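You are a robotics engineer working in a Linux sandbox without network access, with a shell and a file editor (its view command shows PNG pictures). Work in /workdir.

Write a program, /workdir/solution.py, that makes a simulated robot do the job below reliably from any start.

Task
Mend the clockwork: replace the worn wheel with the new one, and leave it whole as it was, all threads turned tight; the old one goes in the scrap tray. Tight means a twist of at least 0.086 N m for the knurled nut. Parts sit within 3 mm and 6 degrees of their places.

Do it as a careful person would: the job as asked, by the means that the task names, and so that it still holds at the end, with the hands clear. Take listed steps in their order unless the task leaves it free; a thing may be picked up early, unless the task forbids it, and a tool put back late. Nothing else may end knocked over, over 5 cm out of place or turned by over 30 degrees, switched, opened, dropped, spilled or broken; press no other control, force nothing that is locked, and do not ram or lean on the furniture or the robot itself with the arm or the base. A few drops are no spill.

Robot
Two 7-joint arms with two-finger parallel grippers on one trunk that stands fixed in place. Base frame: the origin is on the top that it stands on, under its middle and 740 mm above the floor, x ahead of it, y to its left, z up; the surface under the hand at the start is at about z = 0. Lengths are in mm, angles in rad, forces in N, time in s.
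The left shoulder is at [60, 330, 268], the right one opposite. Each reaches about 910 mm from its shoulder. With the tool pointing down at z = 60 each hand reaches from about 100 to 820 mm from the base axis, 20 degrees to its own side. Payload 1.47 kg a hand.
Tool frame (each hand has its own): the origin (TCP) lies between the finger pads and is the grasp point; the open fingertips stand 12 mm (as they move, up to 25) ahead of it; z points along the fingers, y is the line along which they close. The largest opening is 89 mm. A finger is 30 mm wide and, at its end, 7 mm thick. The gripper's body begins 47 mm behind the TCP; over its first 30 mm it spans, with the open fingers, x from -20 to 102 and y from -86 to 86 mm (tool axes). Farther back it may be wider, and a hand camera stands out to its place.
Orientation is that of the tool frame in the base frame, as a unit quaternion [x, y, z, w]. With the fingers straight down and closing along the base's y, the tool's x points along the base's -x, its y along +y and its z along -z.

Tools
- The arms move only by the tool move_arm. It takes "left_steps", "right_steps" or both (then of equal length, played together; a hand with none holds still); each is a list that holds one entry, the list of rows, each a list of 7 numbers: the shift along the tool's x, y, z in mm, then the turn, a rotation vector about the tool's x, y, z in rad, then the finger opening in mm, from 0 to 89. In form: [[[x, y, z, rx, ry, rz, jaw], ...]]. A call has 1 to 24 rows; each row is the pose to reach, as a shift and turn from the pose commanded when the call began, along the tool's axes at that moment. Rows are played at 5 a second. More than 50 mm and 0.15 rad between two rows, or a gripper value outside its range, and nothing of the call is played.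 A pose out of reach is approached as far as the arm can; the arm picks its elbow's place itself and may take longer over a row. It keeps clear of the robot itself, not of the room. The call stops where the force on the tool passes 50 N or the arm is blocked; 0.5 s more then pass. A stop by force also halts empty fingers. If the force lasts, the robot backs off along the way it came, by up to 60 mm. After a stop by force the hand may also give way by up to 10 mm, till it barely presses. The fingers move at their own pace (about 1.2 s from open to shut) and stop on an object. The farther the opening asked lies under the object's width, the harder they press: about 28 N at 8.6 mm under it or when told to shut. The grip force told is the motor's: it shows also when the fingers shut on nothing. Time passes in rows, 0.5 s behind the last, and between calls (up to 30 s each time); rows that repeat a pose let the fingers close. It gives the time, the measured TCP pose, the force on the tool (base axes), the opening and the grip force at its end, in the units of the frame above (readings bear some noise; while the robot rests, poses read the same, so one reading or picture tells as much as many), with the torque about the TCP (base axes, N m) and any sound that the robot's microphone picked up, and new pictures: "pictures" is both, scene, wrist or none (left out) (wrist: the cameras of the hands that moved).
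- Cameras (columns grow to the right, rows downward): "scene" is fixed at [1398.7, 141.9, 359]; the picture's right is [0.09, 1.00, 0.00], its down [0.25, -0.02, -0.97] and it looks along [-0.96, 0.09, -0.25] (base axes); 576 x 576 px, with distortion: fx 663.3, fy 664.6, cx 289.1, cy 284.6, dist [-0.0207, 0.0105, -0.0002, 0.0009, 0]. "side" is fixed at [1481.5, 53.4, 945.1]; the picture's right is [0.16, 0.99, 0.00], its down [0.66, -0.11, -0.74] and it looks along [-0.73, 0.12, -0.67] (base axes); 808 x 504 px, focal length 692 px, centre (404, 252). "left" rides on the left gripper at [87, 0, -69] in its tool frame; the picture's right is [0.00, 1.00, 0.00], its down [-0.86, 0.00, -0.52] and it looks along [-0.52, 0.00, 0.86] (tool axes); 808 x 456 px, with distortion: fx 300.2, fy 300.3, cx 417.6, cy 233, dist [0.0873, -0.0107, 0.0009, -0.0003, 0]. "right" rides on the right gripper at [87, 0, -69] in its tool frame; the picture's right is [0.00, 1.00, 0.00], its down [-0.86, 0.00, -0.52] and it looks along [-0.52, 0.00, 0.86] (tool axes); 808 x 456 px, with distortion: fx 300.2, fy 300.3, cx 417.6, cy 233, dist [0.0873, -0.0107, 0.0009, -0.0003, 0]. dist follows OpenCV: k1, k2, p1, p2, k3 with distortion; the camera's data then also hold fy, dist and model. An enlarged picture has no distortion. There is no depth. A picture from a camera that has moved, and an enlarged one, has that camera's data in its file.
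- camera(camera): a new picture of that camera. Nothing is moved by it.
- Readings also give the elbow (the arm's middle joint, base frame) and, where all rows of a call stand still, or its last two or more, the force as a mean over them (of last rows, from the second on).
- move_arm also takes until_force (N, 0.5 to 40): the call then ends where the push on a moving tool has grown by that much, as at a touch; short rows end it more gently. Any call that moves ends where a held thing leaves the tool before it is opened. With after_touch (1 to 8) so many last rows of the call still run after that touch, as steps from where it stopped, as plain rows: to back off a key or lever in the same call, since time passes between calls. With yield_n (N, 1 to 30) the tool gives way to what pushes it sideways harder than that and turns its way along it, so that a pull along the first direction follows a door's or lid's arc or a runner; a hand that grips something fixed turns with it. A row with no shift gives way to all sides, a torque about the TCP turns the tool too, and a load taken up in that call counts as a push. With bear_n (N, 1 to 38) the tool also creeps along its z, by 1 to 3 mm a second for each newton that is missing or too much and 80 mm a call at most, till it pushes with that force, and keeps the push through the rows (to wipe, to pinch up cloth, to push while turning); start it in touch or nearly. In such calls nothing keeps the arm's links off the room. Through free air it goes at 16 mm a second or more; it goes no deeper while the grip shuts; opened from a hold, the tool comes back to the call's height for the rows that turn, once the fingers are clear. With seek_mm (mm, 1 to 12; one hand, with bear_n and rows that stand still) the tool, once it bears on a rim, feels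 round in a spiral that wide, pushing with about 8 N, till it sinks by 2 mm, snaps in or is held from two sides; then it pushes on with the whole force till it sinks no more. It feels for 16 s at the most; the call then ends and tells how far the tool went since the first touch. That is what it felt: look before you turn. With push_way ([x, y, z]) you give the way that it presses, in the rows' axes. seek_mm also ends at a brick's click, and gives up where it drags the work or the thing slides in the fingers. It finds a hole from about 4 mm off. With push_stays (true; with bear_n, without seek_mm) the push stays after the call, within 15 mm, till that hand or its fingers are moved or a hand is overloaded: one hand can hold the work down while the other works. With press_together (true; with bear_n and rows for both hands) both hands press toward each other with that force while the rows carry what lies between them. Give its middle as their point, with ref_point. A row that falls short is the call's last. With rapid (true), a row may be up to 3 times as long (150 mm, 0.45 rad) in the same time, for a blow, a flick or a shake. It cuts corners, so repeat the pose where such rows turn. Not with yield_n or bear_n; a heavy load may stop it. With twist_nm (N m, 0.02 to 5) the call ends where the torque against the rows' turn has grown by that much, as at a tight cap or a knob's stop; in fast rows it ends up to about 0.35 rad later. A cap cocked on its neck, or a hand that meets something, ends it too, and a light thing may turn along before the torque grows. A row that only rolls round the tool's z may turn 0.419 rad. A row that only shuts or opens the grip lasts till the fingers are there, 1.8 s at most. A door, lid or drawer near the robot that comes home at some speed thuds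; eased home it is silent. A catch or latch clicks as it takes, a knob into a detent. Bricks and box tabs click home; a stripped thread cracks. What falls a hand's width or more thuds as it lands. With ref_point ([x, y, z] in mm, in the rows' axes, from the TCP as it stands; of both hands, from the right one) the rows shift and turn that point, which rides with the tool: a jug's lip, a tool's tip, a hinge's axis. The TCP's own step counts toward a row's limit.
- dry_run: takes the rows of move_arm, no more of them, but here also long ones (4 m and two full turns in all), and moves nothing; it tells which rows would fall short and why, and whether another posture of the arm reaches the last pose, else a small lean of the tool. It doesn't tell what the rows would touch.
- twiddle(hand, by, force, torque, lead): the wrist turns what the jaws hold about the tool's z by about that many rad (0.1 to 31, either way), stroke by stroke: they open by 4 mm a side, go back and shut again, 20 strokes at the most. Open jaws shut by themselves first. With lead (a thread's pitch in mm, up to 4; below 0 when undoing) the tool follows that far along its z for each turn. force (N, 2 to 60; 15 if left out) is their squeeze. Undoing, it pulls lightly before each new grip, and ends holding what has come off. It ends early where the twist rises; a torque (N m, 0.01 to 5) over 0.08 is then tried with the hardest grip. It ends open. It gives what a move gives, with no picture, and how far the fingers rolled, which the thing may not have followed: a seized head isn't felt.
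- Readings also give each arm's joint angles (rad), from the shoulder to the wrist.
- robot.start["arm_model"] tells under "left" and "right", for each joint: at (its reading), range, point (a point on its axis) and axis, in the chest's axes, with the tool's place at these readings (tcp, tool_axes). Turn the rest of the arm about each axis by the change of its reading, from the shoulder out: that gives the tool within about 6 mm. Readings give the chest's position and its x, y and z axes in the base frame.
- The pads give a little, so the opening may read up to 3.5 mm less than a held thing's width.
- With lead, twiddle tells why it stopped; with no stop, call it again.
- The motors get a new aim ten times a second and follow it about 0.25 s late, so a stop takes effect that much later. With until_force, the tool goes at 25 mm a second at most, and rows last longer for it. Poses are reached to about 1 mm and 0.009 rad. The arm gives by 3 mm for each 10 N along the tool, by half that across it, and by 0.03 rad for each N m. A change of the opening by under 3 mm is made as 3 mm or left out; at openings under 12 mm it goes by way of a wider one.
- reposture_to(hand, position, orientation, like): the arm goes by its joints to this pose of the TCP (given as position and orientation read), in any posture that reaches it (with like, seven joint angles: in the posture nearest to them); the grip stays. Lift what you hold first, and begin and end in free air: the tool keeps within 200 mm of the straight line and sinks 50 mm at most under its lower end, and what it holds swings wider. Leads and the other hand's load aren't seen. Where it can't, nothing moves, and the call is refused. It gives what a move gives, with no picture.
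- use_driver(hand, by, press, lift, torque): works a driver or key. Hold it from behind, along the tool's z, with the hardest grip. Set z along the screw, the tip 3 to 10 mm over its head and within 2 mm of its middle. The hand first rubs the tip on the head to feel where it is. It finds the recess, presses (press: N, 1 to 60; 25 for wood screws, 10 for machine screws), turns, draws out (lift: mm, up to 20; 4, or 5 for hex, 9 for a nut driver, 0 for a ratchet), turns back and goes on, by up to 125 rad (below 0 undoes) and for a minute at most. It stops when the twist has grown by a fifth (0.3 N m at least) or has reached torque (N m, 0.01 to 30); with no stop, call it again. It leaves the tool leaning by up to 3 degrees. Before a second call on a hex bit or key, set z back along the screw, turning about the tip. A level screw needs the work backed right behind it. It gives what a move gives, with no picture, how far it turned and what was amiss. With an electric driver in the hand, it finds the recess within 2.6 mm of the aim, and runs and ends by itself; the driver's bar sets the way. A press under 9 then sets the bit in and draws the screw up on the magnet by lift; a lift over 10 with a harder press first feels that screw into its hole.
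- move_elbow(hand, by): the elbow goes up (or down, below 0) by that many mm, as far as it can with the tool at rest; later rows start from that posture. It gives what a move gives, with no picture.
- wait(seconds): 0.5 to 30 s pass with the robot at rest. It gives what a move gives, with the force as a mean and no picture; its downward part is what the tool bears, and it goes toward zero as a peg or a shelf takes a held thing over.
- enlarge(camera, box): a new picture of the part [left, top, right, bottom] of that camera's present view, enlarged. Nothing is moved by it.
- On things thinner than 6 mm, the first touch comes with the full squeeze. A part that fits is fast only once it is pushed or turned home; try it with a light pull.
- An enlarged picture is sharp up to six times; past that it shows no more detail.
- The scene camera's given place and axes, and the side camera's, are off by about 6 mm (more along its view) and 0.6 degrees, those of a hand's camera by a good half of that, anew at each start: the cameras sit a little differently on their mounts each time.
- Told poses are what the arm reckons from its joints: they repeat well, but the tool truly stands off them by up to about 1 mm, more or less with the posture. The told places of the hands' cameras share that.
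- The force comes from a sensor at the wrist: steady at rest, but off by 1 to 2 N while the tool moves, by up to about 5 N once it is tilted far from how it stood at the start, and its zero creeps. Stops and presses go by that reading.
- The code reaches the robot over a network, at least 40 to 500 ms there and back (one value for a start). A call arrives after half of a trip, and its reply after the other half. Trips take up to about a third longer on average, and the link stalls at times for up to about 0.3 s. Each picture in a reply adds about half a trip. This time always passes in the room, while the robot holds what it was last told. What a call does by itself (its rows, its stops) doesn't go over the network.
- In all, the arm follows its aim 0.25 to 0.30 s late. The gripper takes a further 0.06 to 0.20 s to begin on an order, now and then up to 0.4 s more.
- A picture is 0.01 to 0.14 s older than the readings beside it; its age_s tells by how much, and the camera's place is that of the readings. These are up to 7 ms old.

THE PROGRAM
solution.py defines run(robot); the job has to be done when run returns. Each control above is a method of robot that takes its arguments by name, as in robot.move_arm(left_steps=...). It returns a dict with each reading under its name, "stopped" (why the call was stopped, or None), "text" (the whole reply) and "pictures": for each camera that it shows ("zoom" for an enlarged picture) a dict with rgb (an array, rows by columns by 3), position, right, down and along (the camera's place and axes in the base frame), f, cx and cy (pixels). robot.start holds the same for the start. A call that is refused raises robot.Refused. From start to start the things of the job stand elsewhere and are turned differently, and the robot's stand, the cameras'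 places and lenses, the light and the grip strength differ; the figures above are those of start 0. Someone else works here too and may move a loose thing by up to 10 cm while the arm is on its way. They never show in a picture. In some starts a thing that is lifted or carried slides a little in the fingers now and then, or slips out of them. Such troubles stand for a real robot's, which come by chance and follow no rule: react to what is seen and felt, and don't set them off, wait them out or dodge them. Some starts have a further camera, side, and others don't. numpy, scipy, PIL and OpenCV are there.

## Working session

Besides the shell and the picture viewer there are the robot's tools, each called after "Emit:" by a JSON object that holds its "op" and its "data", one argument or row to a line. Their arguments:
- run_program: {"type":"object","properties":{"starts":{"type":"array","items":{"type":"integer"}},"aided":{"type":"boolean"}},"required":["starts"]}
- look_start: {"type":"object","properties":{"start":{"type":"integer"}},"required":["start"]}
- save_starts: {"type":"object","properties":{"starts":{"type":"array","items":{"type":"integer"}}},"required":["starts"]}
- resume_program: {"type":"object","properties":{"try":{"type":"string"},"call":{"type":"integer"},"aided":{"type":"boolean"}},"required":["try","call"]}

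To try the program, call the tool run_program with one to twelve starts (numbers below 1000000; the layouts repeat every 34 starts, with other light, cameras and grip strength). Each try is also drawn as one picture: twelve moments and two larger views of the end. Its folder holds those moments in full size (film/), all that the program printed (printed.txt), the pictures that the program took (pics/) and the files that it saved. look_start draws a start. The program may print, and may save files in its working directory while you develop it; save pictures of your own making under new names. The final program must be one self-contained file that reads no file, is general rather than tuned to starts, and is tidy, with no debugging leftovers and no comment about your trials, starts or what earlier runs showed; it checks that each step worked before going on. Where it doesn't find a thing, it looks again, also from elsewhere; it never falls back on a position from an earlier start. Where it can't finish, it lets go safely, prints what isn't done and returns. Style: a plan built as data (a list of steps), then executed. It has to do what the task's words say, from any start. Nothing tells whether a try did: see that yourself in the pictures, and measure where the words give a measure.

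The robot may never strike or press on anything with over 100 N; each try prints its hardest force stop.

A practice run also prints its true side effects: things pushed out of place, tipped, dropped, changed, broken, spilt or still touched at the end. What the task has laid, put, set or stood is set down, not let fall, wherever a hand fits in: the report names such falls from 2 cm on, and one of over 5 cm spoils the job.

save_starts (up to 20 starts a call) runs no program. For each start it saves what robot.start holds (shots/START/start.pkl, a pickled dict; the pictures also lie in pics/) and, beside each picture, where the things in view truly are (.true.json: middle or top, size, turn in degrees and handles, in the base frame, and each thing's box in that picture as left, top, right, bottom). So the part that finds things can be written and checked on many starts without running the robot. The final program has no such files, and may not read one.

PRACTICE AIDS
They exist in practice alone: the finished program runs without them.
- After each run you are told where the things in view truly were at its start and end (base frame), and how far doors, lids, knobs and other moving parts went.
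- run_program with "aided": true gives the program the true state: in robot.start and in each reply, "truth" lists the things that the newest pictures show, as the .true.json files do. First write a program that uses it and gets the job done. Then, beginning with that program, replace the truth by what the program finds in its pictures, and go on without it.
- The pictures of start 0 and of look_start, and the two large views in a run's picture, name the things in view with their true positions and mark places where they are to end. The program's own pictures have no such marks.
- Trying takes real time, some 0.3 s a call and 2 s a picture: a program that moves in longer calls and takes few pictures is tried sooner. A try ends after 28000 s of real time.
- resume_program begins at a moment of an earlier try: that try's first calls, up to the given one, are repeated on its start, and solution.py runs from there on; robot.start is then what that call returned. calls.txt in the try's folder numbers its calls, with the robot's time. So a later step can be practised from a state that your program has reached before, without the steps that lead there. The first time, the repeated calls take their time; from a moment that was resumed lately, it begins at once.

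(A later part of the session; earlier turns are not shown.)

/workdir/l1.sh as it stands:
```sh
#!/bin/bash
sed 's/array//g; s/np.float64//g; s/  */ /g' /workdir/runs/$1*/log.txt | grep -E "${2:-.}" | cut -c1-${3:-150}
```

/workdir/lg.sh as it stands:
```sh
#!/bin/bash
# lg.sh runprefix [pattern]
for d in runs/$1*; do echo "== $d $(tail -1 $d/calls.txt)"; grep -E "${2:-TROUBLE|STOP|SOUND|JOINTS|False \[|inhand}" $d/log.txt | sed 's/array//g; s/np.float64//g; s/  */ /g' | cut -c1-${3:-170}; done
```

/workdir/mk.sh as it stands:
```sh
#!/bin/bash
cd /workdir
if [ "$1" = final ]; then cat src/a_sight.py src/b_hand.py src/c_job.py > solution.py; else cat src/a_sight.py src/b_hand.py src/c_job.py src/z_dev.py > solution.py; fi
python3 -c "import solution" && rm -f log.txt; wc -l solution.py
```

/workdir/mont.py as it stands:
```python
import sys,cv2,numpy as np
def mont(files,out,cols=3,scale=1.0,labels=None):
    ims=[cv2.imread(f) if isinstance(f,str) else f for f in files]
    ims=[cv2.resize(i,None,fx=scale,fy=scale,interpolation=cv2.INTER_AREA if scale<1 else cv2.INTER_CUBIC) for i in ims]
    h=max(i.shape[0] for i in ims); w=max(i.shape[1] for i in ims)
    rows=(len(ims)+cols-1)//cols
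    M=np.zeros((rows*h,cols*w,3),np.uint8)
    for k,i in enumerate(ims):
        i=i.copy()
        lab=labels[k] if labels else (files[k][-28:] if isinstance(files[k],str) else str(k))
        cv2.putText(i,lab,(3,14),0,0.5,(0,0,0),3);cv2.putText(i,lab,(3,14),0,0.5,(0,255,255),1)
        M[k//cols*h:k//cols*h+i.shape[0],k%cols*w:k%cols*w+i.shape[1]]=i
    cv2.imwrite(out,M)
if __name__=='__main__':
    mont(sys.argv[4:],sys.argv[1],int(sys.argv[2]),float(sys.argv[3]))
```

```bash
cd /workdir && ./l1.sh 029_start218 . 170 | awk '$1>=186' | grep -v "  roll" | head -150; ls runs/029_start218/pics | tail -40 | tr '\n' ' '
```

```text
 186 380.9 feel to 146.5 False p [571.9 352.2 146.2] e [ 0.62 -0.21 -0.3 ] F [-0.6 -0.7 -0.9] Tz -0.01 w 12.9
 187 382.1 feel to 151.0 False p [571.3 352.1 151.2] e [ 0.02 -0.31 0.2 ] F [-0.1 -0.7 -0.8] Tz -0.01 w 12.9
 187 382.1 PIN escape wheel [53.48 -0.05] [53.27 -0.71]
 189 383.4 STOP stopped in row 18 (left hand): the held thing left the tool; the commanded pose is now the measured one
 189 387.5 SOUND ['heard: thud']
 189 387.5 TROUBLE Dropped('it slipped out of the fingers') p [342.1 109.3 173.6] e [0. 0. 0.] F [-0.1 -0.5 -0.3] Tz 0.0 w 3.1
 193 395.0 clock [533.45 314.32] 44.99
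 196 397.6 rings 0.23
 196 397.6 sight None
 196 397.6 onpin escape wheel None
 199 402.4 places escape wheel [([-278.97, 0.04])]
 201 405.9 rest (([-280.47, 2.26, 18.23]), -198, 17)
 201 405.9 handiest 0 of 2 [-282.85 3.03 35.23]
 204 412.0 rest (([-281.07, 2.28, 18.26]), -196, 16)
 206 416.1 feel to 35.3 False p [331. 116.4 35.3] e [0.11 0.41 0.04] F [-0.3 -1. 0.4] Tz -0.01 w 58.1
 207 416.1 rest (([-280.58, 1.92, 18.23]), -199, 17)
 209 419.0 jaw 26 p [331.2 116.5 35.7] e [-0.23 0.3 0.47] F [-0.9 -0.8 0.7] Tz -0.01 w 37.1 gf 22.3
 210 420.5 WAIST [10.81 -0.32 13.38] [ 0.96 0. -0.29] 37.1
 210 420.5 handiest 0 of 16 [-404. -79. 43.8]
 215 432.1 feel to 55.8 False p [313.8 -16.7 55.9] e [-0.01 -0.3 0.1 ] F [-0.7 -0.9 -0.6] Tz 0.03 w 37.1
 216 435.3 feel to 38.8 True p [314. -17. 44.8] e [ 0.19 -0.6 0. ] F [-0.5 -0.6 0.3] Tz 0.04 w 37.1
 216 435.3 lower escape wheel [-404. -79. 0.] p [314. -17. 44.8] e [ 0.19 -0.6 0. ] F [-0.5 -0.6 0.3] Tz 0.04 w 37.1
 217 436.6 jaw 58 p [313.9 -17. 44.7] e [ 0.09 -0.6 -0.1 ] F [-0.5 -0.5 0.1] Tz 0.03 w 58.1 gf 0.2
 218 438.1 RAISED [0.497, 0.569, -0.126, 2.098, 1.08, 1.436, -2.726]
 221 443.4 rest (([-402.76, -77.67, 34.24]), -223, 88)
 221 443.4 handiest 0 of 8 [-402.76 -77.67 62.5 ]
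 223 447.6 rings 0.66
 223 447.6 sight (([-403.23, -78.43, 48. ]), ([-0.47, -0.76, 0. ]), 45.0)
 225 449.3 rings 0.55
 225 449.3 sight (([-403.29, -78.6 , 48. ]), ([-0.06, -0.17, 0. ]), 45.0)
 225 449.3 pinpoint escape wheel True [303.83 -26.41 48. ]
 227 453.1 feel to 62.5 False p [303.5 -26.8 63. ] e [-0.22 -0.31 0.5 ] F [-0.1 -0.7 0.2] Tz -0.01 w 23.1
 228 454.7 jaw 2 p [303.4 -26.7 62.9] e [-0.32 -0.21 0.4 ] F [-0.2 -0.5 0.3] Tz -0.01 w 12.9 gf 21.7
 229 454.7 rings 0.78
 229 454.7 sight (([-403.41, -78.76, 48. ]), ([-0.12, -0.16, 0. ]), 45.0)
 229 454.7 hold escape wheel [ 0.42 0.27 14.9 ] tilt [-0.11 -0.04]
 234 464.7 feel to 74.9 False p [264.9 28. 74.2] e [ 0.11 0.12 -0.71] F [-0.5 -0.6 -0.3] Tz -0.01 w 12.9
 235 468.1 feel to 57.9 True p [264.8 28.3 62.5] e [0.01 0.42 0. ] F [-0.3 -0.9 0.5] Tz 0.0 w 12.9
 235 468.1 lower escape wheel [-392. -13. 0.] p [264.8 28.3 62.5] e [0.01 0.42 0. ] F [-0.3 -0.9 0.5] Tz 0.0 w 12.9
 236 469.5 jaw 23 p [264.8 28.3 62.4] e [ 0.01 0.42 -0.1 ] F [-0.3 -1. 0.2] Tz -0.01 w 23.1 gf 0.1
 237 471.1 STEP put the worn wheel in the scrap tray
 241 476.9 places worn wheel []
 241 476.9 in tray False
 243 481.1 clock [533.46 314.28] 44.98
 245 482.6 rings 0.40
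 245 482.6 sight (([23.55, -0.29, 77. ]), ([-0.45, -0.29, 0. ]), 45.0)
 245 482.6 onpin worn wheel (([23.55, -0.29, 77. ]), ([-0.45, -0.29]))
 247 486.3 feel to 91.5 False p [550.5 330.1 91.4] e [ 0.12 -0.71 -0.1 ] F [-0.6 -0.8 0.1] Tz -0.01 w 23.1
 248 487.9 jaw 2 p [550.1 330.4 91.2] e [-0.28 -0.41 -0.3 ] F [-1.5 0.4 -0.3] Tz -0.01 w 12.9 gf 22.0
 249 487.9 rings 0.44
 249 487.9 sight (([23.51, -0.66, 77. ]), ([-0.03, -0.37, 0. ]), 45.0)
 249 487.9 hold worn wheel [ 0.35 0.31 14.2 ] tilt [0. 0.]
 250 489.1 nudge [-0.2 0.16 0. ] 0 p [550.1 330.4 91.2] e [-0.08 -0.57 -0.3 ] F [-1. -0.1 -0.2] Tz -0.01 w 12.9
 251 490.9 feel to 103.5 False p [550.2 330.6 103.2] e [ 0.02 -0.37 -0.3 ] F [-0.6 -0.3 -0.6] Tz -0.02 w 12.9
 252 492.6 feel to 115.5 False p [549.8 330.5 115.2] e [-0.38 -0.47 -0.3 ] F [-0.5 -0.7 -0.9] Tz -0.01 w 12.9
 253 494.3 feel to 127.5 False p [550. 330.5 128. ] e [-0.18 -0.47 0.5 ] F [-0.5 -0.9 -0.8] Tz -0.02 w 12.9
 254 496.0 feel to 139.5 False p [550. 330.6 139.4] e [-0.18 -0.37 -0.1 ] F [-0.2 -0.8 -0.8] Tz -0.02 w 12.9
 255 497.1 feel to 144.0 False p [550.1 330.6 143.9] e [-0.08 -0.37 -0.1 ] F [-0.3 -0.5 -0.6] Tz -0.02 w 12.9
 255 497.1 PIN worn wheel [23.55 -0.29] [23.51 -0.66]
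 260 505.6 feel to 83.2 False p [647.4 256.3 82.5] e [-0.43 -0.37 -0.7 ] F [-0.4 -0.8 -0.7] Tz -0.01 w 12.9
 261 509.1 feel to 66.2 True p [648. 255.9 71.3] e [ 0.17 -0.77 0. ] F [-0.4 -0.5 0.3] Tz -0.01 w 12.9
 261 509.1 lower worn wheel [ 40.25 -122.02 16. ] p [648. 255.9 71.3] e [ 0.17 -0.77 0. ] F [-0.4 -0.5 0.3] Tz -0.01 w 12.9
 262 510.2 jaw 23 p [648. 255.8 71.3] e [ 0.17 -0.87 0. ] F [-0.3 -0.9 0.6] Tz -0.01 w 23.1 gf 0.0
 266 515.0 places worn wheel [([ 44.39, -119.64])]
 266 515.0 in tray True
 266 515.0 STEP fit the new wheel
 266 515.0 handiest 0 of 8 [-247.57 -82.56 55.5 ]
 268 519.2 rings 0.68
 268 519.2 sight (([-248.19, -82.93, 41. ]), ([-0.62, -0.37, -0. ]), 45.0)
 270 520.9 rings 0.02
 270 520.9 sight None
 270 520.9 pinpoint new wheel False [416.71 80.88 41. ]
 273 525.8 places new wheel [([-249.48, -52.36])]
 275 529.2 rest (([-335.71, -10.5 , 21.21]), -18, 24)
 275 529.2 handiest 0 of 2 [-335.71 -10.5 38.21]
 278 534.2 rest None
 278 534.2 TROUBLE Trouble('the new wheel has moved') p [303. 69.8 87.6] e [-0.35 0.2 -0.49] F [-0.6 -0.7 0.2] Tz -0.02 w 65.6
 279 536.2 handiest 0 of 8 [-323.6 -14.52 41.49]
 283 540.5 rings 0.34
 283 540.5 sight None
 283 540.5 pinpoint new wheel False [314.83 75.26 26.99]
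 286 545.3 places new wheel [([-235.03, -102.13])]
 288 548.4 rest None
 290 551.2 places new wheel [([-240.64, -102.45])]
 292 554.1 rest None
 294 557.5 places new wheel [([-232.28, -103.32])]
 296 561.0 rest None
 296 561.0 TROUBLE Trouble('the new wheel is not to be found') p [441.7 76.8 150.4] e [-0.4 -0.16 0.32] F [-0.6 -0.5 0.2] Tz -0.01 w 65.6
 296 561.0 handiest 0 of 8 [-232.28 -103.32 55.5 ]
 298 565.1 rings 0.30
 298 565.1 sight None
 298 565.1 pinpoint new wheel False [442.2 77. 41. ]
 300 568.7 places new wheel [([-235.27, -102.22])]
 302 571.8 rest None
 304 574.7 places new wheel [([-240.37, -102.67])]
 306 577.6 rest None
 308 581.1 places new wheel [([-232.44, -103.45])]
 310 584.5 rest None
 310 584.5 TROUBLE Trouble('the new wheel is not to be found') p [442.1 76.5 150.1] e [-0.06 -0.24 0.08] F [ 0.2 -0.5 0.2] Tz -0.01 w 66.0
 310 584.5 handiest 0 of 8 [-232.44 -103.45 55.5 ]
 312 588.6 rings 0.30
 312 588.6 sight None
 312 588.6 pinpoint new wheel False [442.18 76.8 41. ]
 314 592.2 places new wheel [([-235.39, -102.3 ])]
 316 595.3 rest None
 318 598.2 places new wheel [([-240.06, -102.57])]
 320 601.0 rest None
 322 604.6 places new wheel [([-232.08, -103.67])]
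 324 608.0 rest None
 324 608.0 TROUBLE Trouble('the new wheel is not to be found') p [442.5 77.1 149.7] e [-0.07 0.16 -0.24] F [-0.1 -0.6 0. ] Tz -0.01 w 65.6
 324 608.0 handiest 0 of 8 [-232.08 -103.67 55.5 ]
 326 612.1 rings 0.32
 326 612.1 sight None
 326 612.1 pinpoint new wheel False [442.59 76.9 41. ]
 328 615.7 places new wheel [([-235.16, -102.02])]
 330 618.9 rest None
 332 621.8 places new wheel [([-240.37, -101.76])]
 334 624.9 rest None
 336 628.3 places new wheel [([-232.02, -103.8 ])]
 338 631.8 rest None
 338 631.8 STEP let go
 338 631.8 TROUBLE None p [442.3 77. 150.2] e [-0.34 0.12 0.16] F [-0.2 -0.8 0.4] Tz -0.01 w 65.6
 338 631.8 STEP take the hand clear
345_left.json 345_left.png 348_zoom.json 348_zoom.png 350_left.json 350_left.png 352_zoom.json 352_zoom.png 354_left.json 354_left.png 356_zoom.json 356_zoom.png 358_zoom.json 358_zoom.png 360_left.json 360_left.png 362_zoom.json 362_zoom.png 364_left.json 364_left.png 366_zoom.json 366_zoom.png 369_left.json 369_left.png 371_zoom.json 371_zoom.png 373_zoom.json 373_zoom.png 375_left.json 375_left.png 377_zoom.json 377_zoom.png 379_left.json 379_left.png 381_zoom.json 381_zoom.png 383_left.json 383_left.png 385_zoom.json 385_zoom.png 
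```

View /workdir/runs/029_start218/film.png

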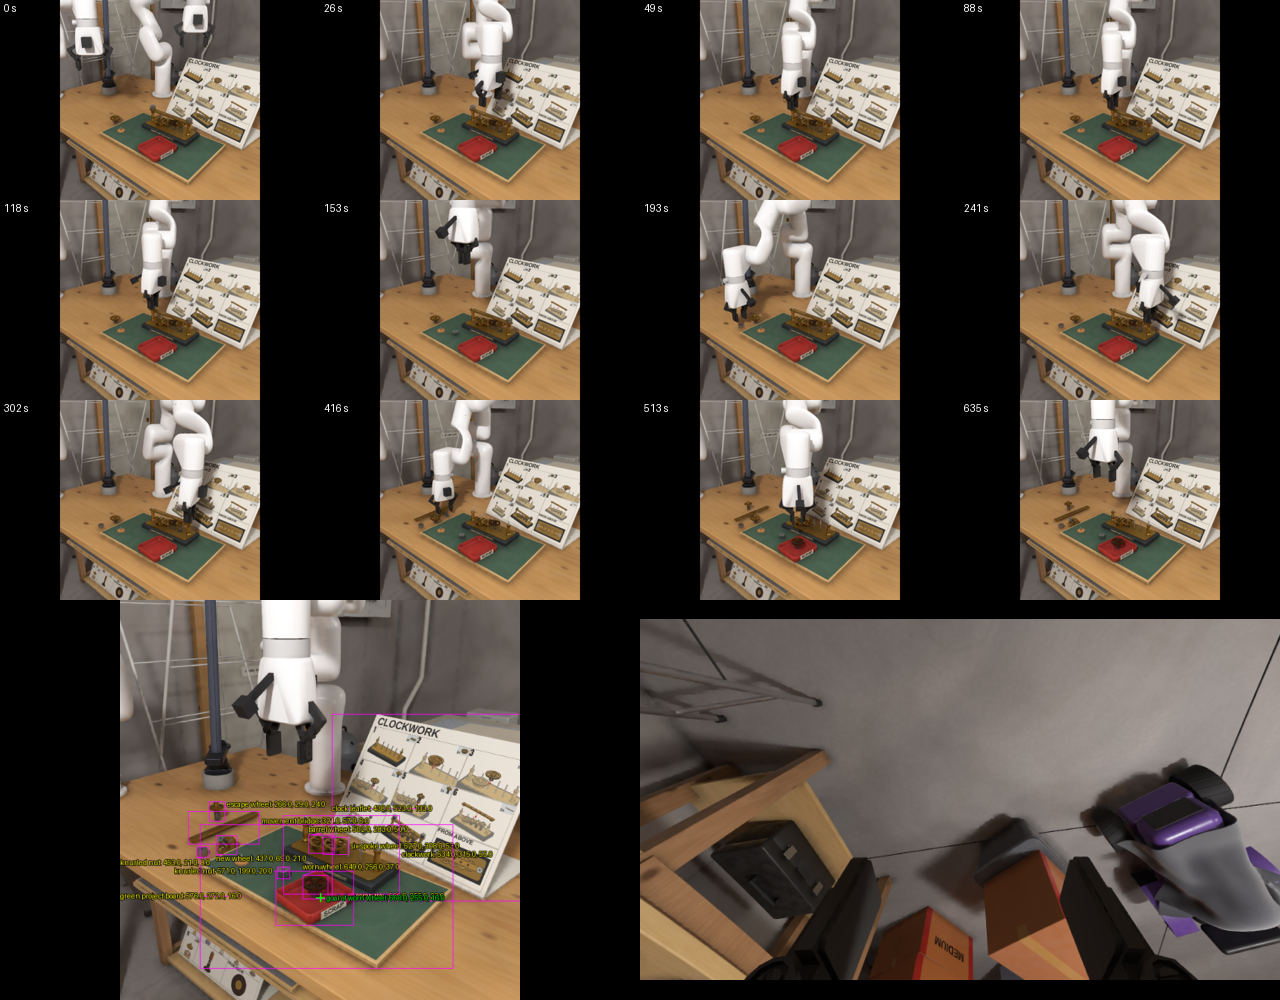

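```bash
cd /workdir && sed -n 264,290p runs/029_start218/calls.txt | tr '\n' ';'; ls runs/029_start218/pics | grep png | sed -n 55,110p | tr '\n' ' '
```

```text
264 512.9 s move_arm;265 515.0 s move_arm;266 515.2 s camera;267 519.2 s move_arm;268 519.4 s enlarge;269 520.9 s move_arm;270 521.0 s enlarge;271 522.5 s move_arm;272 525.8 s move_arm;273 526.0 s camera;274 529.2 s move_arm;275 529.4 s enlarge;276 532.9 s move_arm;277 534.2 s move_arm;278 534.4 s enlarge;279 536.2 s move_arm;280 537.9 s move_arm;281 539.4 s move_arm;282 540.5 s move_arm;283 540.8 s enlarge;284 543.0 s move_arm;285 545.3 s move_arm;286 545.5 s camera;287 548.4 s move_arm;288 548.6 s enlarge;289 551.2 s move_arm;290 551.4 s camera;310_left.png 312_zoom.png 314_zoom.png 317_left.png 319_zoom.png 322_zoom.png 328_zoom.png 331_left.png 333_zoom.png 335_left.png 337_zoom.png 339_left.png 341_zoom.png 343_zoom.png 345_left.png 348_zoom.png 350_left.png 352_zoom.png 354_left.png 356_zoom.png 358_zoom.png 360_left.png 362_zoom.png 364_left.png 366_zoom.png 369_left.png 371_zoom.png 373_zoom.png 375_left.png 377_zoom.png 379_left.png 381_zoom.png 383_left.png 385_zoom.png 
```

```bash
cd /workdir && P=runs/029_start218/pics; python3 mont.py v/a.png 2 0.9 $P/310_left.png $P/312_zoom.png $P/314_zoom.png $P/317_left.png $P/319_zoom.png $P/322_zoom.png $P/331_left.png $P/333_zoom.png
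```

```text
(no output)
```

View /workdir/v/a.png

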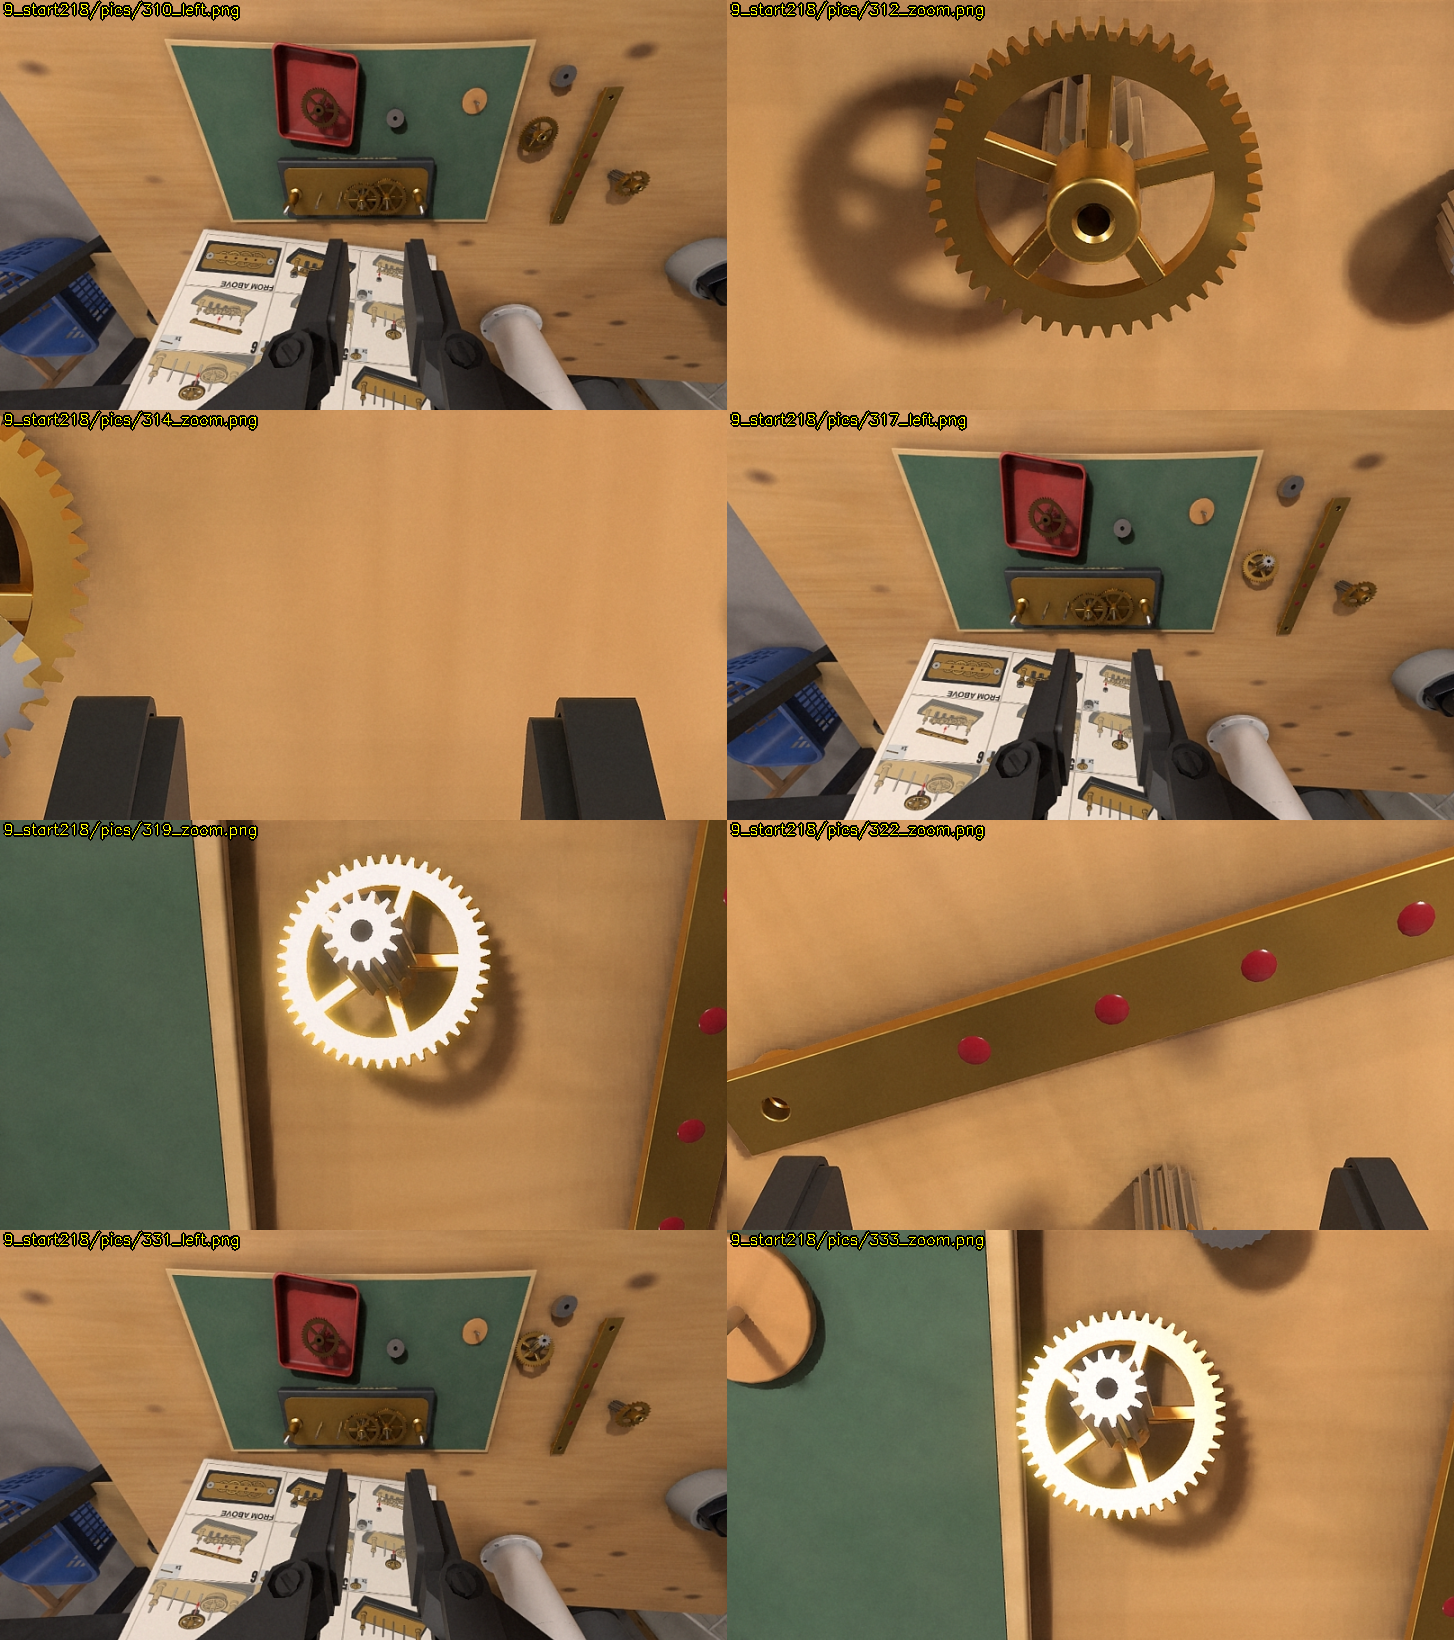

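```bash
cd /workdir && ./l1.sh 029_start211 . 150 | awk '$1>=163' | grep -v "  roll\|JOINTS\|rings" | head -90; ls runs/029_start211/pics | grep png | sed -n 30,110p | tr '\n' ' '
```

```text
 163 332.5 feel to 151.0 False p [465.2 316.4 151.1] e [ 0.78 -0.05 0.1 ] F [-0.3 0.5 -0.4] Tz 0.01 w 12.8
 163 332.5 PIN escape wheel [53.32 -0.4 ] [53.29 -0.89]
 165 333.8 STOP stopped in row 5 (left hand): the held thing left the tool; the commanded pose is now the measured one
 165 335.2 TROUBLE Dropped('it slipped out of the fingers') p [440.5 232.8 173.9] e [0. 0. 0.] F [-0.2 0. 0.1] Tz 0.0 w 3.2
 169 342.5 clock [426.27 278.86] 44.77
 172 345.0 sight None
 172 345.0 onpin escape wheel None
 175 349.6 places escape wheel [([ -8.29, -99.07])]
 177 352.3 rest (([ -8.93, -100.25, 27.01]), -180, -42)
 177 352.3 handiest 1 of 2 [ -6.43 -100.27 44.01]
 180 357.5 rest (([ -8.76, -46.99, 30.59]), -180, -7)
 182 360.7 feel to 47.6 True p [454.7 240.2 78.4] e [-0.22 -0.88 0. ] F [ 0.1 -1.3 1.7] Tz 0.03 w 58.4
 182 360.7 TROUBLE Trouble('the fingers met something on their way to the escape wheel') p [454.7 240.2 78.4] e [-0.22 -0.88 0. ] F [ 0.1 -1.3 1.7] Tz
 188 370.5 clock [426.24 279.14] 44.82
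 191 372.9 sight None
 191 372.9 onpin escape wheel None
 194 377.4 places escape wheel [([ -8.14, -99.14])]
 196 380.1 rest (([ -8.92, -100.64, 27.16]), -179, -42)
 196 380.1 handiest 0 of 2 [ -11.42 -100.67 44.16]
 199 385.4 rest (([ -9.3 , -99.92, 26.91]), -185, -43)
 201 389.3 feel to 43.9 False p [488.5 200.6 43.7] e [ 0.34 0.5 -0.21] F [-0.1 -0.1 0. ] Tz 0.0 w 58.0
 202 389.3 rest (([ -7.35, -100.3 , 26.91]), -186, -50)
 204 392.1 jaw 26 p [490.3 201.5 43.9] e [ 0.51 0.27 -0.01] F [0.1 0.3 0.5] Tz 0.02 w 37.2 gf 25.2
 205 393.6 WAIST [ 7.04 0.03 27.75] [ 0.64 -0. 0.77] 37.2
 205 393.6 handiest 22 of 42 [-338. -139. 26.56]
 210 407.0 feel to 38.6 False p [291.9 -49.4 38.8] e [-0.81 0.12 0.24] F [-0.6 -0.1 0.3] Tz 0.07 w 37.2
 211 410.4 feel to 21.6 True p [292.7 -49.2 26.1] e [-0.01 0.32 0. ] F [-0.1 -0.8 1.2] Tz -0.06 w 37.2
 211 410.4 lower escape wheel [-338. -139. 0.] p [292.7 -49.2 26.1] e [-0.01 0.32 0. ] F [-0.1 -0.8 1.2] Tz -0.06 w 37.2
 212 411.9 jaw 58 p [292.7 -49.2 26.1] e [-0.01 0.32 0. ] F [-0.1 -0.9 1. ] Tz -0.05 w 58.4 gf 0.0
 213 413.4 RAISED [0.279, 0.613, 0.213, 2.119, 1.037, 1.239, -2.677]
 216 418.5 rest (([-342.79, -137.62, 18.2 ]), -182, 16)
 216 418.5 handiest 0 of 2 [-345.29 -137.54 35.2 ]
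 219 423.9 rest (([-343.67, -137.05, 18.05]), -180, 18)
 221 427.7 feel to 35.1 False p [277.4 -62.3 35.1] e [ 0.1 -0.21 0.05] F [-0.1 0.2 0.1] Tz 0.01 w 58.4
 222 427.7 rest (([-342.71, -137.14, 18.08]), -180, 18)
 224 430.4 jaw 26 p [278.4 -61.3 35.4] e [0.35 0.18 0.32] F [0. 0.3 0. ] Tz 0.01 w 36.8 gf 24.9
 225 431.8 WAIST [11.21 0.09 13.04] [ 0.95 -0. -0.31] 36.8
 225 431.8 handiest 19 of 42 [-350. -139. 43.26]
 229 440.8 feel to 55.3 False p [286.9 -55.5 55.5] e [0.47 0.32 0.24] F [ 0.1 -0.6 -0.3] Tz -0.03 w 36.8
 230 443.7 feel to 38.3 True p [286.4 -55.9 44.4] e [-0.03 -0.08 0. ] F [-0.5 -0.5 1.1] Tz 0.01 w 36.8
 230 443.7 lower escape wheel [-350. -139. 0.] p [286.4 -55.9 44.4] e [-0.03 -0.08 0. ] F [-0.5 -0.5 1.1] Tz 0.01 w 36.8
 231 445.0 jaw 58 p [286.4 -56. 44.3] e [-0.03 -0.18 -0.1 ] F [-0.4 -0.2 0.8] Tz 0.04 w 57.2 gf 0.0
 232 446.5 RAISED [0.051, 0.602, 0.475, 2.159, 0.951, 1.14, -2.595]
 235 451.6 rest (([-349.1 , -139.09, 34.24]), -224, 88)
 235 451.6 handiest 0 of 8 [-349.1 -139.09 62.5 ]
 237 455.7 sight (([-349.38, -139.44, 48. ]), ([-0.27, -0.35, 0. ]), 44.8)
 239 457.1 sight (([-349.59, -139.4 , 48. ]), ([-0.21, 0.04, 0. ]), 44.8)
 239 457.1 pinpoint escape wheel True [276.54 -66.17 48. ]
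 241 460.7 feel to 62.5 False p [276.7 -66.2 62.6] e [ 0.33 -0.05 0.1 ] F [-0.1 0.1 -0.1] Tz 0.01 w 23.2
 242 462.2 jaw 2 p [276.7 -66.2 62.5] e [ 0.33 -0.05 0. ] F [-0.1 -0.1 0.1] Tz 0.0 w 12.8 gf 24.7
 243 462.2 sight (([-349.66, -139.62, 48. ]), ([-0.07, -0.22, 0. ]), 44.7)
 243 462.2 hold escape wheel [-0.15 0.06 14.5 ] tilt [-0.04 0.11]
 246 465.7 STOP stopped in row 4 (left hand): the held thing left the tool; the commanded pose is now the measured one
 246 467.1 SOUND ['heard: thud']
 246 467.1 TROUBLE Dropped('it slipped out of the fingers') p [342.7 -44.1 174.9] e [0. 0. 0.] F [-0.1 0. 0. ] Tz 0.01 w 2.4
 251 475.2 clock [426.51 279.08] 44.81
 254 477.6 sight None
 254 477.6 onpin escape wheel None
 257 482.2 places escape wheel [([-280.09, -155.6 ])]
 259 485.3 rest (([-283.08, -154.85, 18.04]), -2, 18)
 259 485.3 handiest 1 of 2 [-285.58 -154.75 35.04]
 262 490.8 rest (([-283.43, -155.4 , 19.87]), -3, 22)
 264 494.4 feel to 36.9 False p [333.6 -32.2 36.1] e [ 0.52 0.38 -0.77] F [ 0. -0.1 0.1] Tz 0.01 w 57.6
 265 494.4 rest (([-284.13, -155.41, 19.81]), -3, 22)
 267 497.1 jaw 26 p [333.6 -33.5 36.3] e [ 1.01 -0.41 -0.51] F [-0.5 0. 0.2] Tz 0.01 w 37.2 gf 24.5
 268 498.5 WAIST [-14.97 1.08 11.18] [-0.93 0. -0.38] 37.2
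 268 498.5 handiest 0 of 10 [-374. -109. 36.29]
 273 511.3 feel to 48.3 False p [236.7 -61.6 47.5] e [ 0.16 0.2 -0.79] F [-0.4 -0.4 -0.7] Tz 0.01 w 37.2
 274 514.4 feel to 31.3 True p [237. -61.6 36.4] e [0.46 0.2 0. ] F [ 0.1 -0.6 0.1] Tz 0.01 w 37.2
 274 514.4 lower escape wheel [-374. -109. 0.] p [237. -61.6 36.4] e [0.46 0.2 0. ] F [ 0.1 -0.6 0.1] Tz 0.01 w 37.2
 275 515.6 jaw 58 p [236.9 -61.6 36.3] e [ 0.36 0.2 -0.1 ] F [ 0. -0.5 0. ] Tz 0.01 w 58.4 gf 0.1
 276 517.1 RAISED [0.241, 0.215, 0.897, 2.381, -0.283, 0.644, 2.138]
 279 521.6 rest (([-378.84, -108.97, 18.26]), -181, 15)
 279 521.6 handiest 0 of 2 [-381.34 -108.93 35.26]
 282 526.8 rest (([-378.83, -108.75, 18.37]), -180, 20)
 284 530.5 feel to 35.4 False p [232.4 -66.7 35.5] e [-0.21 0.11 0.13] F [0.1 0. 0.1] Tz 0.01 w 58.4
 285 530.5 rest (([-378.05, -108.43, 18.02]), -183, 19)
 287 533.2 jaw 26 p [232.8 -65.9 35.3] e [-0.06 0.05 0.28] F [-0.5 0.2 0.5] Tz 0.01 w 37.2 gf 24.6
 288 534.7 WAIST [10.74 -0.06 12.78] [ 0.95 -0. -0.32] 37.2
 288 534.7 handiest 0 of 10 [-374. -109. 43.53]
 291 537.7 STOP stopped in row 5 (left hand): the held thing left the tool; the commanded pose is now the measured one
 291 539.2 TROUBLE Dropped('it slipped out of the fingers') p [242.9 -56.6 147.5] e [0. 0. 0.] F [-0.2 -0.2 0.7] Tz 0.02 w 26.4
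 295 546.3 clock [426.45 278.92] 44.85
 298 548.6 sight None
 298 548.6 onpin escape wheel None
 301 553.2 places escape wheel []
 303 555.4 places escape wheel []
 305 557.8 places escape wheel []
 305 557.8 STEP let go
 305 557.8 TROUBLE None p [560.7 214.3 339.2] e [ 0.05 -0.51 -0.64] F [-0.7 -0.1 0.1] Tz 0.01 w 23.2
192_zoom.png 203_left.png 205_left.png 208_zoom.png 212_left.png 214_zoom.png 217_zoom.png 223_left.png 226_left.png 229_zoom.png 232_left.png 234_zoom.png 237_zoom.png 240_zoom.png 256_zoom.png 259_zoom.png 262_zoom.png 276_zoom.png 278_zoom.png 281_zoom.png 285_zoom.png 291_left.png 293_left.png 296_zoom.png 300_left.png 302_zoom.png 305_zoom.png 308_zoom.png 323_zoom.png 326_zoom.png 329_zoom.png 338_left.png 340_left.png 343_zoom.png 346_left.png 348_left.png 350_left.png 
```

```bash
cd /workdir && P=runs/029_start211/pics; python3 mont.py v/a.png 2 0.9 $P/212_left.png $P/214_zoom.png $P/217_zoom.png $P/346_left.png $P/348_left.png $P/300_left.png
```

```text
(no output)
```

View /workdir/v/a.png

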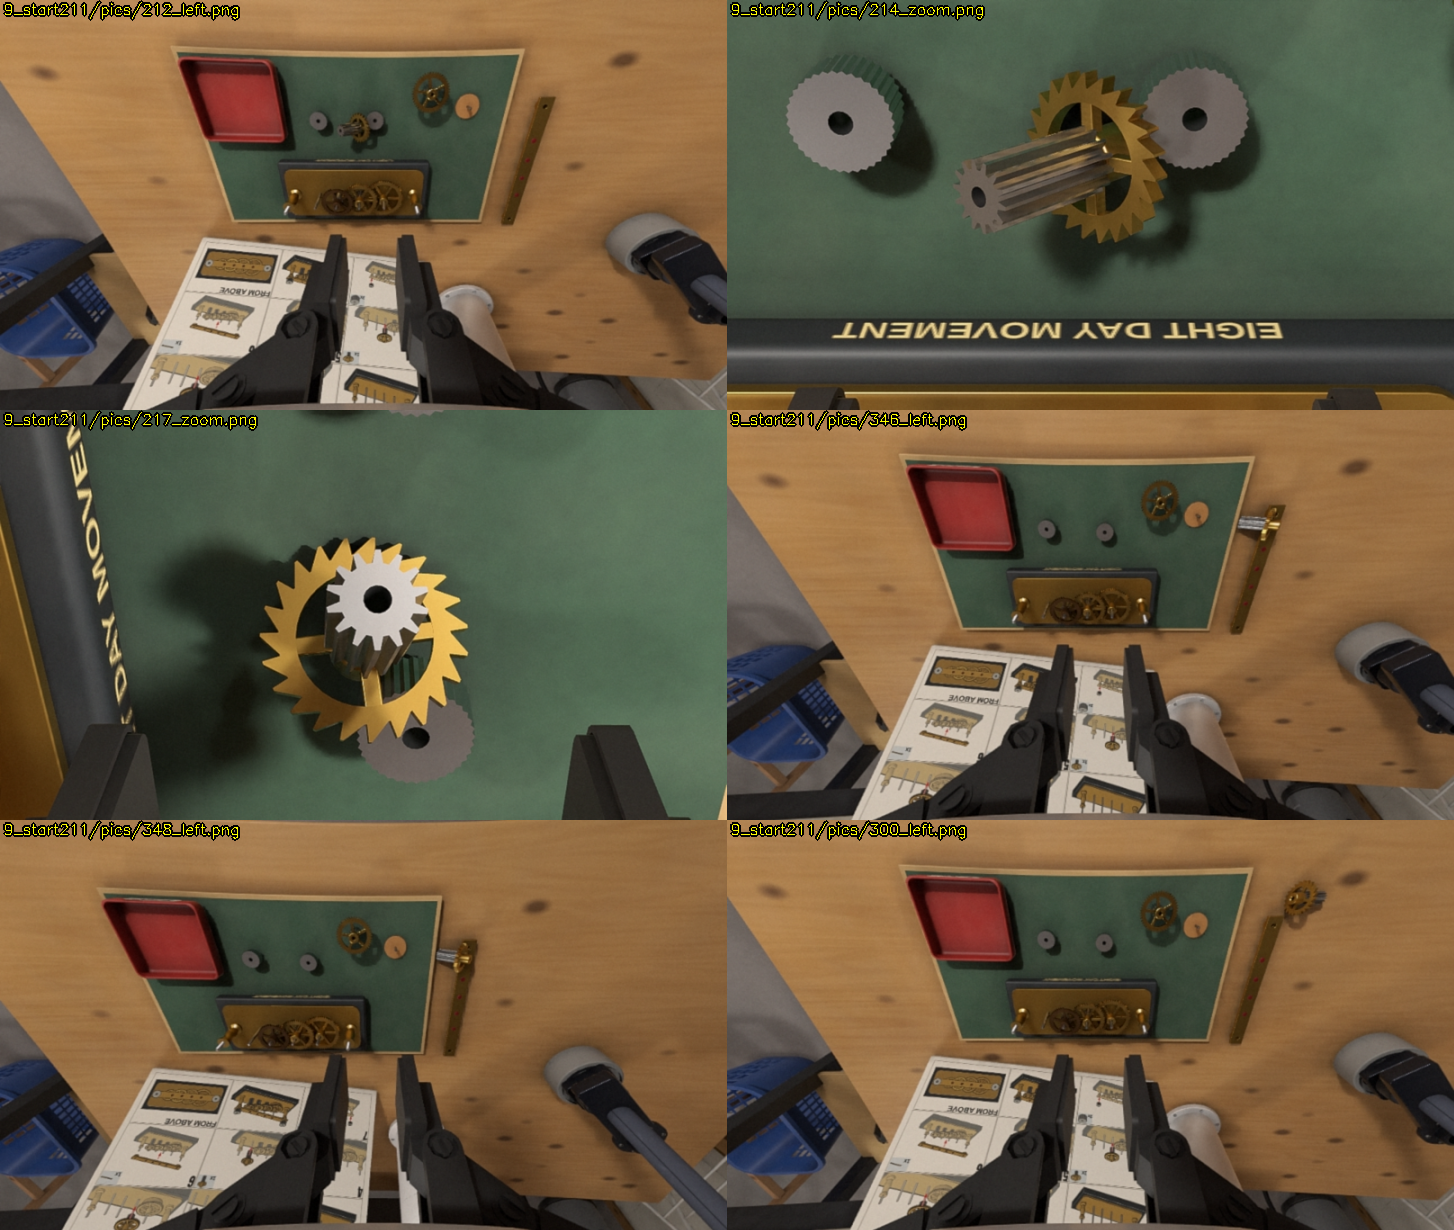

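```bash
cd /workdir && ls -t x | head -40; cat x/common.py; cat x/e3.py; cat tb.sh; grep -l "  rest" runs/*/log.txt
```

```text
e3.py
t17.py
t15.py
t16.py
t14.py
e2.py
t13.py
t12.py
t11.py
t10.py
stats.py
t9.py
rest.py
common.py
e1.py
import json, pickle, glob, os, time, numpy as np, cv2
from PIL import Image
exec(open('/workdir/src/a_sight.py').read(), globals())
np.set_printoptions(precision=2, suppress=True, linewidth=200, legacy='1.25')
def pic(path):
    d = json.load(open(path[:-4] + '.json')); d = {k: (np.array(v) if isinstance(v, list) else v) for k, v in d.items()}
    d['rgb'] = np.array(Image.open(path).convert('RGB')); return d
def state(run):
    fs = sorted(glob.glob(run + '/state_*.pkl'), key=lambda f: int(f.split('_')[-1][:-4]))
    return pickle.load(open(fs[-1], 'rb')) if fs else None
def view(path, st=None):
    run = os.path.dirname(os.path.dirname(path)); st = st or state(run)
    if st: return View(pic(path), st['mount'], st['gains'])
    return View(pic(path), np.zeros(6), board_gains(View(pic(sorted(glob.glob(run + '/pics/*_left.png'))[1]))))
def lay(j, part, u, v, turn=-180, tilt=65):
    spot = j.clock.at(u, v, 0); spot[2] = j.ground.level(spot)
    j.travel(level_with(spot, j.clear_height()), pointing_down(j.clock.yaw + turn))
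    j.lower(spot, pointing_down(j.clock.yaw + turn) @ turn_about((0, 1, 0), tilt)); j.release('loose', 30)
def run(robot):
    d = _mine(robot); j = _load(_Proxy(robot), d); j.survey()
    if d is _D[0]:
        part = j.parts['escape wheel']
        j.take(part); lay(j, part, -380, -130)
        j.hand.jaw = 58
        j.travel(level_with(part.top, 150), pointing_down(j.clock.yaw - 90)); rest = j.sight_rest(part.kind, part.top)
        rest2 = replace(rest)
        hd = Job.handiest; Job.handiest = lambda s, p, poses, o: 1
        j.grip_waist(part, rest); Job.handiest = hd
        _log('HOLD', j.hold.up)
        lay(j, part, -380, -130)
        attempt(j, 'search', Job.search, part)
        j.travel(j.clock.at(23.6, 0, 132), pointing_down(j.clock.yaw)); j.sight_on_pin(j.parts['new wheel']); j.sight_on_pin(part)
        _log('TRAY', j.is_in_tray(j.parts['worn wheel']))
    else:
        part = j.parts['far nut']
        j.take(part); lay(j, part, -380, -130, tilt=68)
        for turn in (-90,):
            j.hand.jaw = 45
            j.travel(level_with(part.top, 90), pointing_down(j.clock.yaw + turn)); rest = j.sight_rest(part.kind, part.top)
        j.survey()
        j.ground.likely_places(part, j.blocks(part))
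        rest.heading += 180 * (abs(wrap(rest.heading - j.clock.yaw)) < 90)
        sr = Job.sight_rest
        def flipped(s, k, near, like=None):
            r = sr(s, k, near, like and replace(like, heading=like.heading + 180)); return replace(r, heading=r.heading + 180)
        Job.sight_rest = flipped
        j.grip_waist(part, rest); j.set_down_raised()
        Job.sight_rest = sr
        attempt(j, 'search', Job.search, part)
        attempt(j, *PLAN[-3])
    attempt(j, *PLAN[-1])
#!/bin/bash
# tb.sh experiment.py state.pkl... : dev build that goes on from saved states (_D, in order)
cd /workdir; ./mk.sh >/dev/null; e=$1; shift
python3 - "$@" <<'PY' >> solution.py
import sys, base64
print("import base64\n_D = [pickle.loads(base64.b64decode(b)) for b in %r]" % [base64.b64encode(open(f, 'rb').read()).decode() for f in sys.argv[1:]])
print("def _mine(robot): return min(_D, key=lambda d: np.linalg.norm(d['aim'][0] - robot.start['left_position']))")
PY
cat $e >> solution.py; python3 -c "import solution" && rm -f log.txt
runs/021_start200/log.txt
runs/022_start205/log.txt
runs/023_start207/log.txt
runs/024_start205/log.txt
runs/025_start207/log.txt
runs/027_start207/log.txt
runs/028_start207/log.txt
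runs/029_start210/log.txt
runs/029_start211/log.txt
runs/029_start212/log.txt
runs/029_start218/log.txt
```

```bash
cd /workdir && ./lg.sh 029 "shift|lower" 140 | awk '/==/ || /shift/ {print}' | awk '{ if ($1=="==") print; else { n=split($0,a,"["); print $1,$4,$5,"["a[2] } }' | paste -sd' ' | sed 's/==/\n==/g' | cut -c1-420; python3 x/stats.py 029 | tail -20
```

```text
== runs/029_start208 420 783.5 s move_arm 211 new wheel [ 0.3 -0.04 -0. ] 241 escape wheel [-0.83 0.28 -0. ] 274 bridge [-1.37 [-1.37 -0.03 0. ] 298 bridge [-0.3 [-0.3 0.04 0. ] 324 far nut [0.38 0.32 0. ] 330 far nut [-1.47 0.3 0.01] 382 near nut [-0.17 0.13 -0. ] 
== runs/029_start209 427 780.7 s move_arm 210 new wheel [-0.29 -0.25 0. ] 240 escape wheel [0.43 0.3 0. ] 275 bridge [-1.31 [-1.31 0.23 0. ] 299 bridge [-0.63 [-0.63 -0.18 0. ] 305 bridge [-0.39 [-0.39 0.03 -0. ] 331 far nut [-0.1 0.17 -0. ] 389 near nut [ 0.27 0.04 -0. ] 
== runs/029_start210 315 537.0 s move_arm 241 new wheel [ 0.36 0.04 -0. ] 
== runs/029_start211 306 559.9 s move_arm 
== runs/029_start212 461 925.6 s move_arm 234 new wheel [-0.7 0.14 -0. ] 264 escape wheel [ 0.21 -0.16 0. ] 315 bridge [ [ 0.88 -0.37 0.01] 341 far nut [ 1.65 0.29 -0. ] 365 far nut [-0.06 -0.21 0. ] 417 near nut [ 0.2 -0.11 0. ] 
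== runs/029_start213 390 716.7 s move_arm 211 new wheel [-0.15 0.26 -0. ] 241 escape wheel [ 0.25 0.27 -0. ] 274 bridge [ [ 0.22 -0.48 0. ] 300 far nut [-0.07 0.27 0. ] 352 near nut [-0.11 0.19 -0. ] 
== runs/029_start214 473 863.2 s move_arm 279 new wheel [ 0.35 0.16 -0. ] 310 escape wheel [-0.1 -0.35 -0. ] 316 escape wheel [ 0.23 -0.45 0. ] 322 escape wheel [ 0.13 -0.42 -0. ] 357 bridge [ [ 0.46 -0.22 0. ] 383 far nut [-0.79 0.07 0. ] 435 near nut [0.02 0.29 0. ] 
== runs/029_start215 471 967.4 s move_arm 239 new wheel [-0.41 0.07 -0. ] 271 escape wheel [-0.49 0.11 0. ] 304 bridge [ [ 2.98 -0.21 -0. ] 328 bridge [ [ 2.41 -0.58 -0.01] 352 bridge [ [ 0.59 -0.25 0. ] 378 far nut [-0.25 -0.03 -0. ] 433 near nut [ 0.26 0.55 -0. ] 
== runs/029_start217 391 829.0 s move_arm 212 new wheel [-0.18 -0.09 0. ] 242 escape wheel [ 0.62 -0.27 0. ] 275 bridge [-0.1 [-0.1 -0.43 -0. ] 301 far nut [-0.05 0.39 0. ] 353 near nut [ 0.32 0.05 -0. ] 
== runs/029_start218 339 634.9 s move_arm 
== runs/029_start219 401 824.2 s move_arm 211 new wheel [-1.03 -0.03 0. ] 217 new wheel [-0.3 -0.08 0. ] 249 escape wheel [ 0.3 0.33 -0. ] 282 bridge [-0.54 [-0.54 0.28 0. ] 308 far nut [-0.08 0.46 -0. ] 363 near nut [ 0.09 0.07 -0. ] 
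== runs/029_start220 395 729.9 s move_arm 212 new wheel [ 0.04 -0.31 0. ] 244 escape wheel [ 0.48 -0.07 0. ] 277 bridge [ [ 0.43 -0.26 -0. ] 304 far nut [ 0.05 -0.02 -0. ] 357 near nut [-0.48 0.14 0. ]
('ring', 'onpin', 'worn') 13 min 0.39 med 0.43 max 0.47 sd 0.02 [0.39 0.4  0.42 0.42]
('ring', 'pinpoint', 'escape') 26 min 0.55 med 0.65 max 0.69 sd 0.04 [0.55 0.55 0.55 0.57]
('ring', 'pinpoint', 'new') 30 min 0.02 med 0.68 max 0.74 sd 0.17 [0.02 0.3  0.3  0.32]
('ring', 'pinpoint', 'nut') 40 min 0.89 med 0.92 max 0.94 sd 0.01 [0.89 0.89 0.9  0.9 ]
('ring', 'shift', 'escape') 11 min 0.71 med 0.73 max 0.76 sd 0.01 [0.71 0.73 0.73 0.73]
('ring', 'shift', 'new') 11 min 0.75 med 0.78 max 0.79 sd 0.01 [0.75 0.76 0.77 0.77]
('ring', 'shift', 'nut') 20 min 0.86 med 0.92 max 0.93 sd 0.02 [0.86 0.89 0.89 0.9 ]
('shiftx', 'bridge') 14 min -1.37 med 0.06 max 2.98 sd 1.20 [-1.37 -1.31 -0.63 -0.54]
('shiftx', 'escape') 11 min -0.83 med 0.23 max 0.62 sd 0.41 [-0.83 -0.49 -0.1   0.13]
('shiftx', 'new') 11 min -1.03 med -0.18 max 0.36 sd 0.42 [-1.03 -0.7  -0.41 -0.3 ]
('shiftx', 'nut') 20 min -1.47 med -0.06 max 1.65 sd 0.56 [-1.47 -0.79 -0.48 -0.25]
('shifty', 'bridge') 14 min -0.58 med -0.21 max 0.28 sd 0.25 [-0.58 -0.48 -0.43 -0.37]
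('shifty', 'escape') 11 min -0.45 med -0.07 max 0.33 sd 0.29 [-0.45 -0.42 -0.35 -0.27]
('shifty', 'new') 11 min -0.31 med -0.03 max 0.26 sd 0.16 [-0.31 -0.25 -0.09 -0.08]
('shifty', 'nut') 20 min -0.21 med 0.16 max 0.55 sd 0.19 [-0.21 -0.11 -0.03 -0.02]
('tries', 'bridge') 9 min 1.00 med 1.00 max 2.00 sd 0.31 [1, 2, 1, 1, 1, 1, 1, 1, 1]
('tries', 'escape') 9 min 1.00 med 1.00 max 3.00 sd 0.63 [1, 1, 1, 1, 3, 1, 1, 1, 1]
('tries', 'new') 10 min 1.00 med 1.00 max 2.00 sd 0.30 [1, 1, 1, 1, 1, 1, 1, 1, 2, 1]
('tries', 'nut') 18 min 1.00 med 1.00 max 2.00 sd 0.23 [2, 1, 1, 1, 1, 1, 1, 1, 1, 1, 1, 1, 1, 1, 1, 1, 1, 1]
('twist',) 24 min 0.03 med 0.12 max 0.19 sd 0.04 [0.1, 0.16, 0.1, 0.1, 0.13, 0.14, 0.16, 0.08, 0.08, 0.1, 0.19, 0.13, 0.12, 0.16, 0.03, 0.12, 0.17, 0.14, 0.1, 0.07, 0.1, 0.13, 0.12, 0.11]
```

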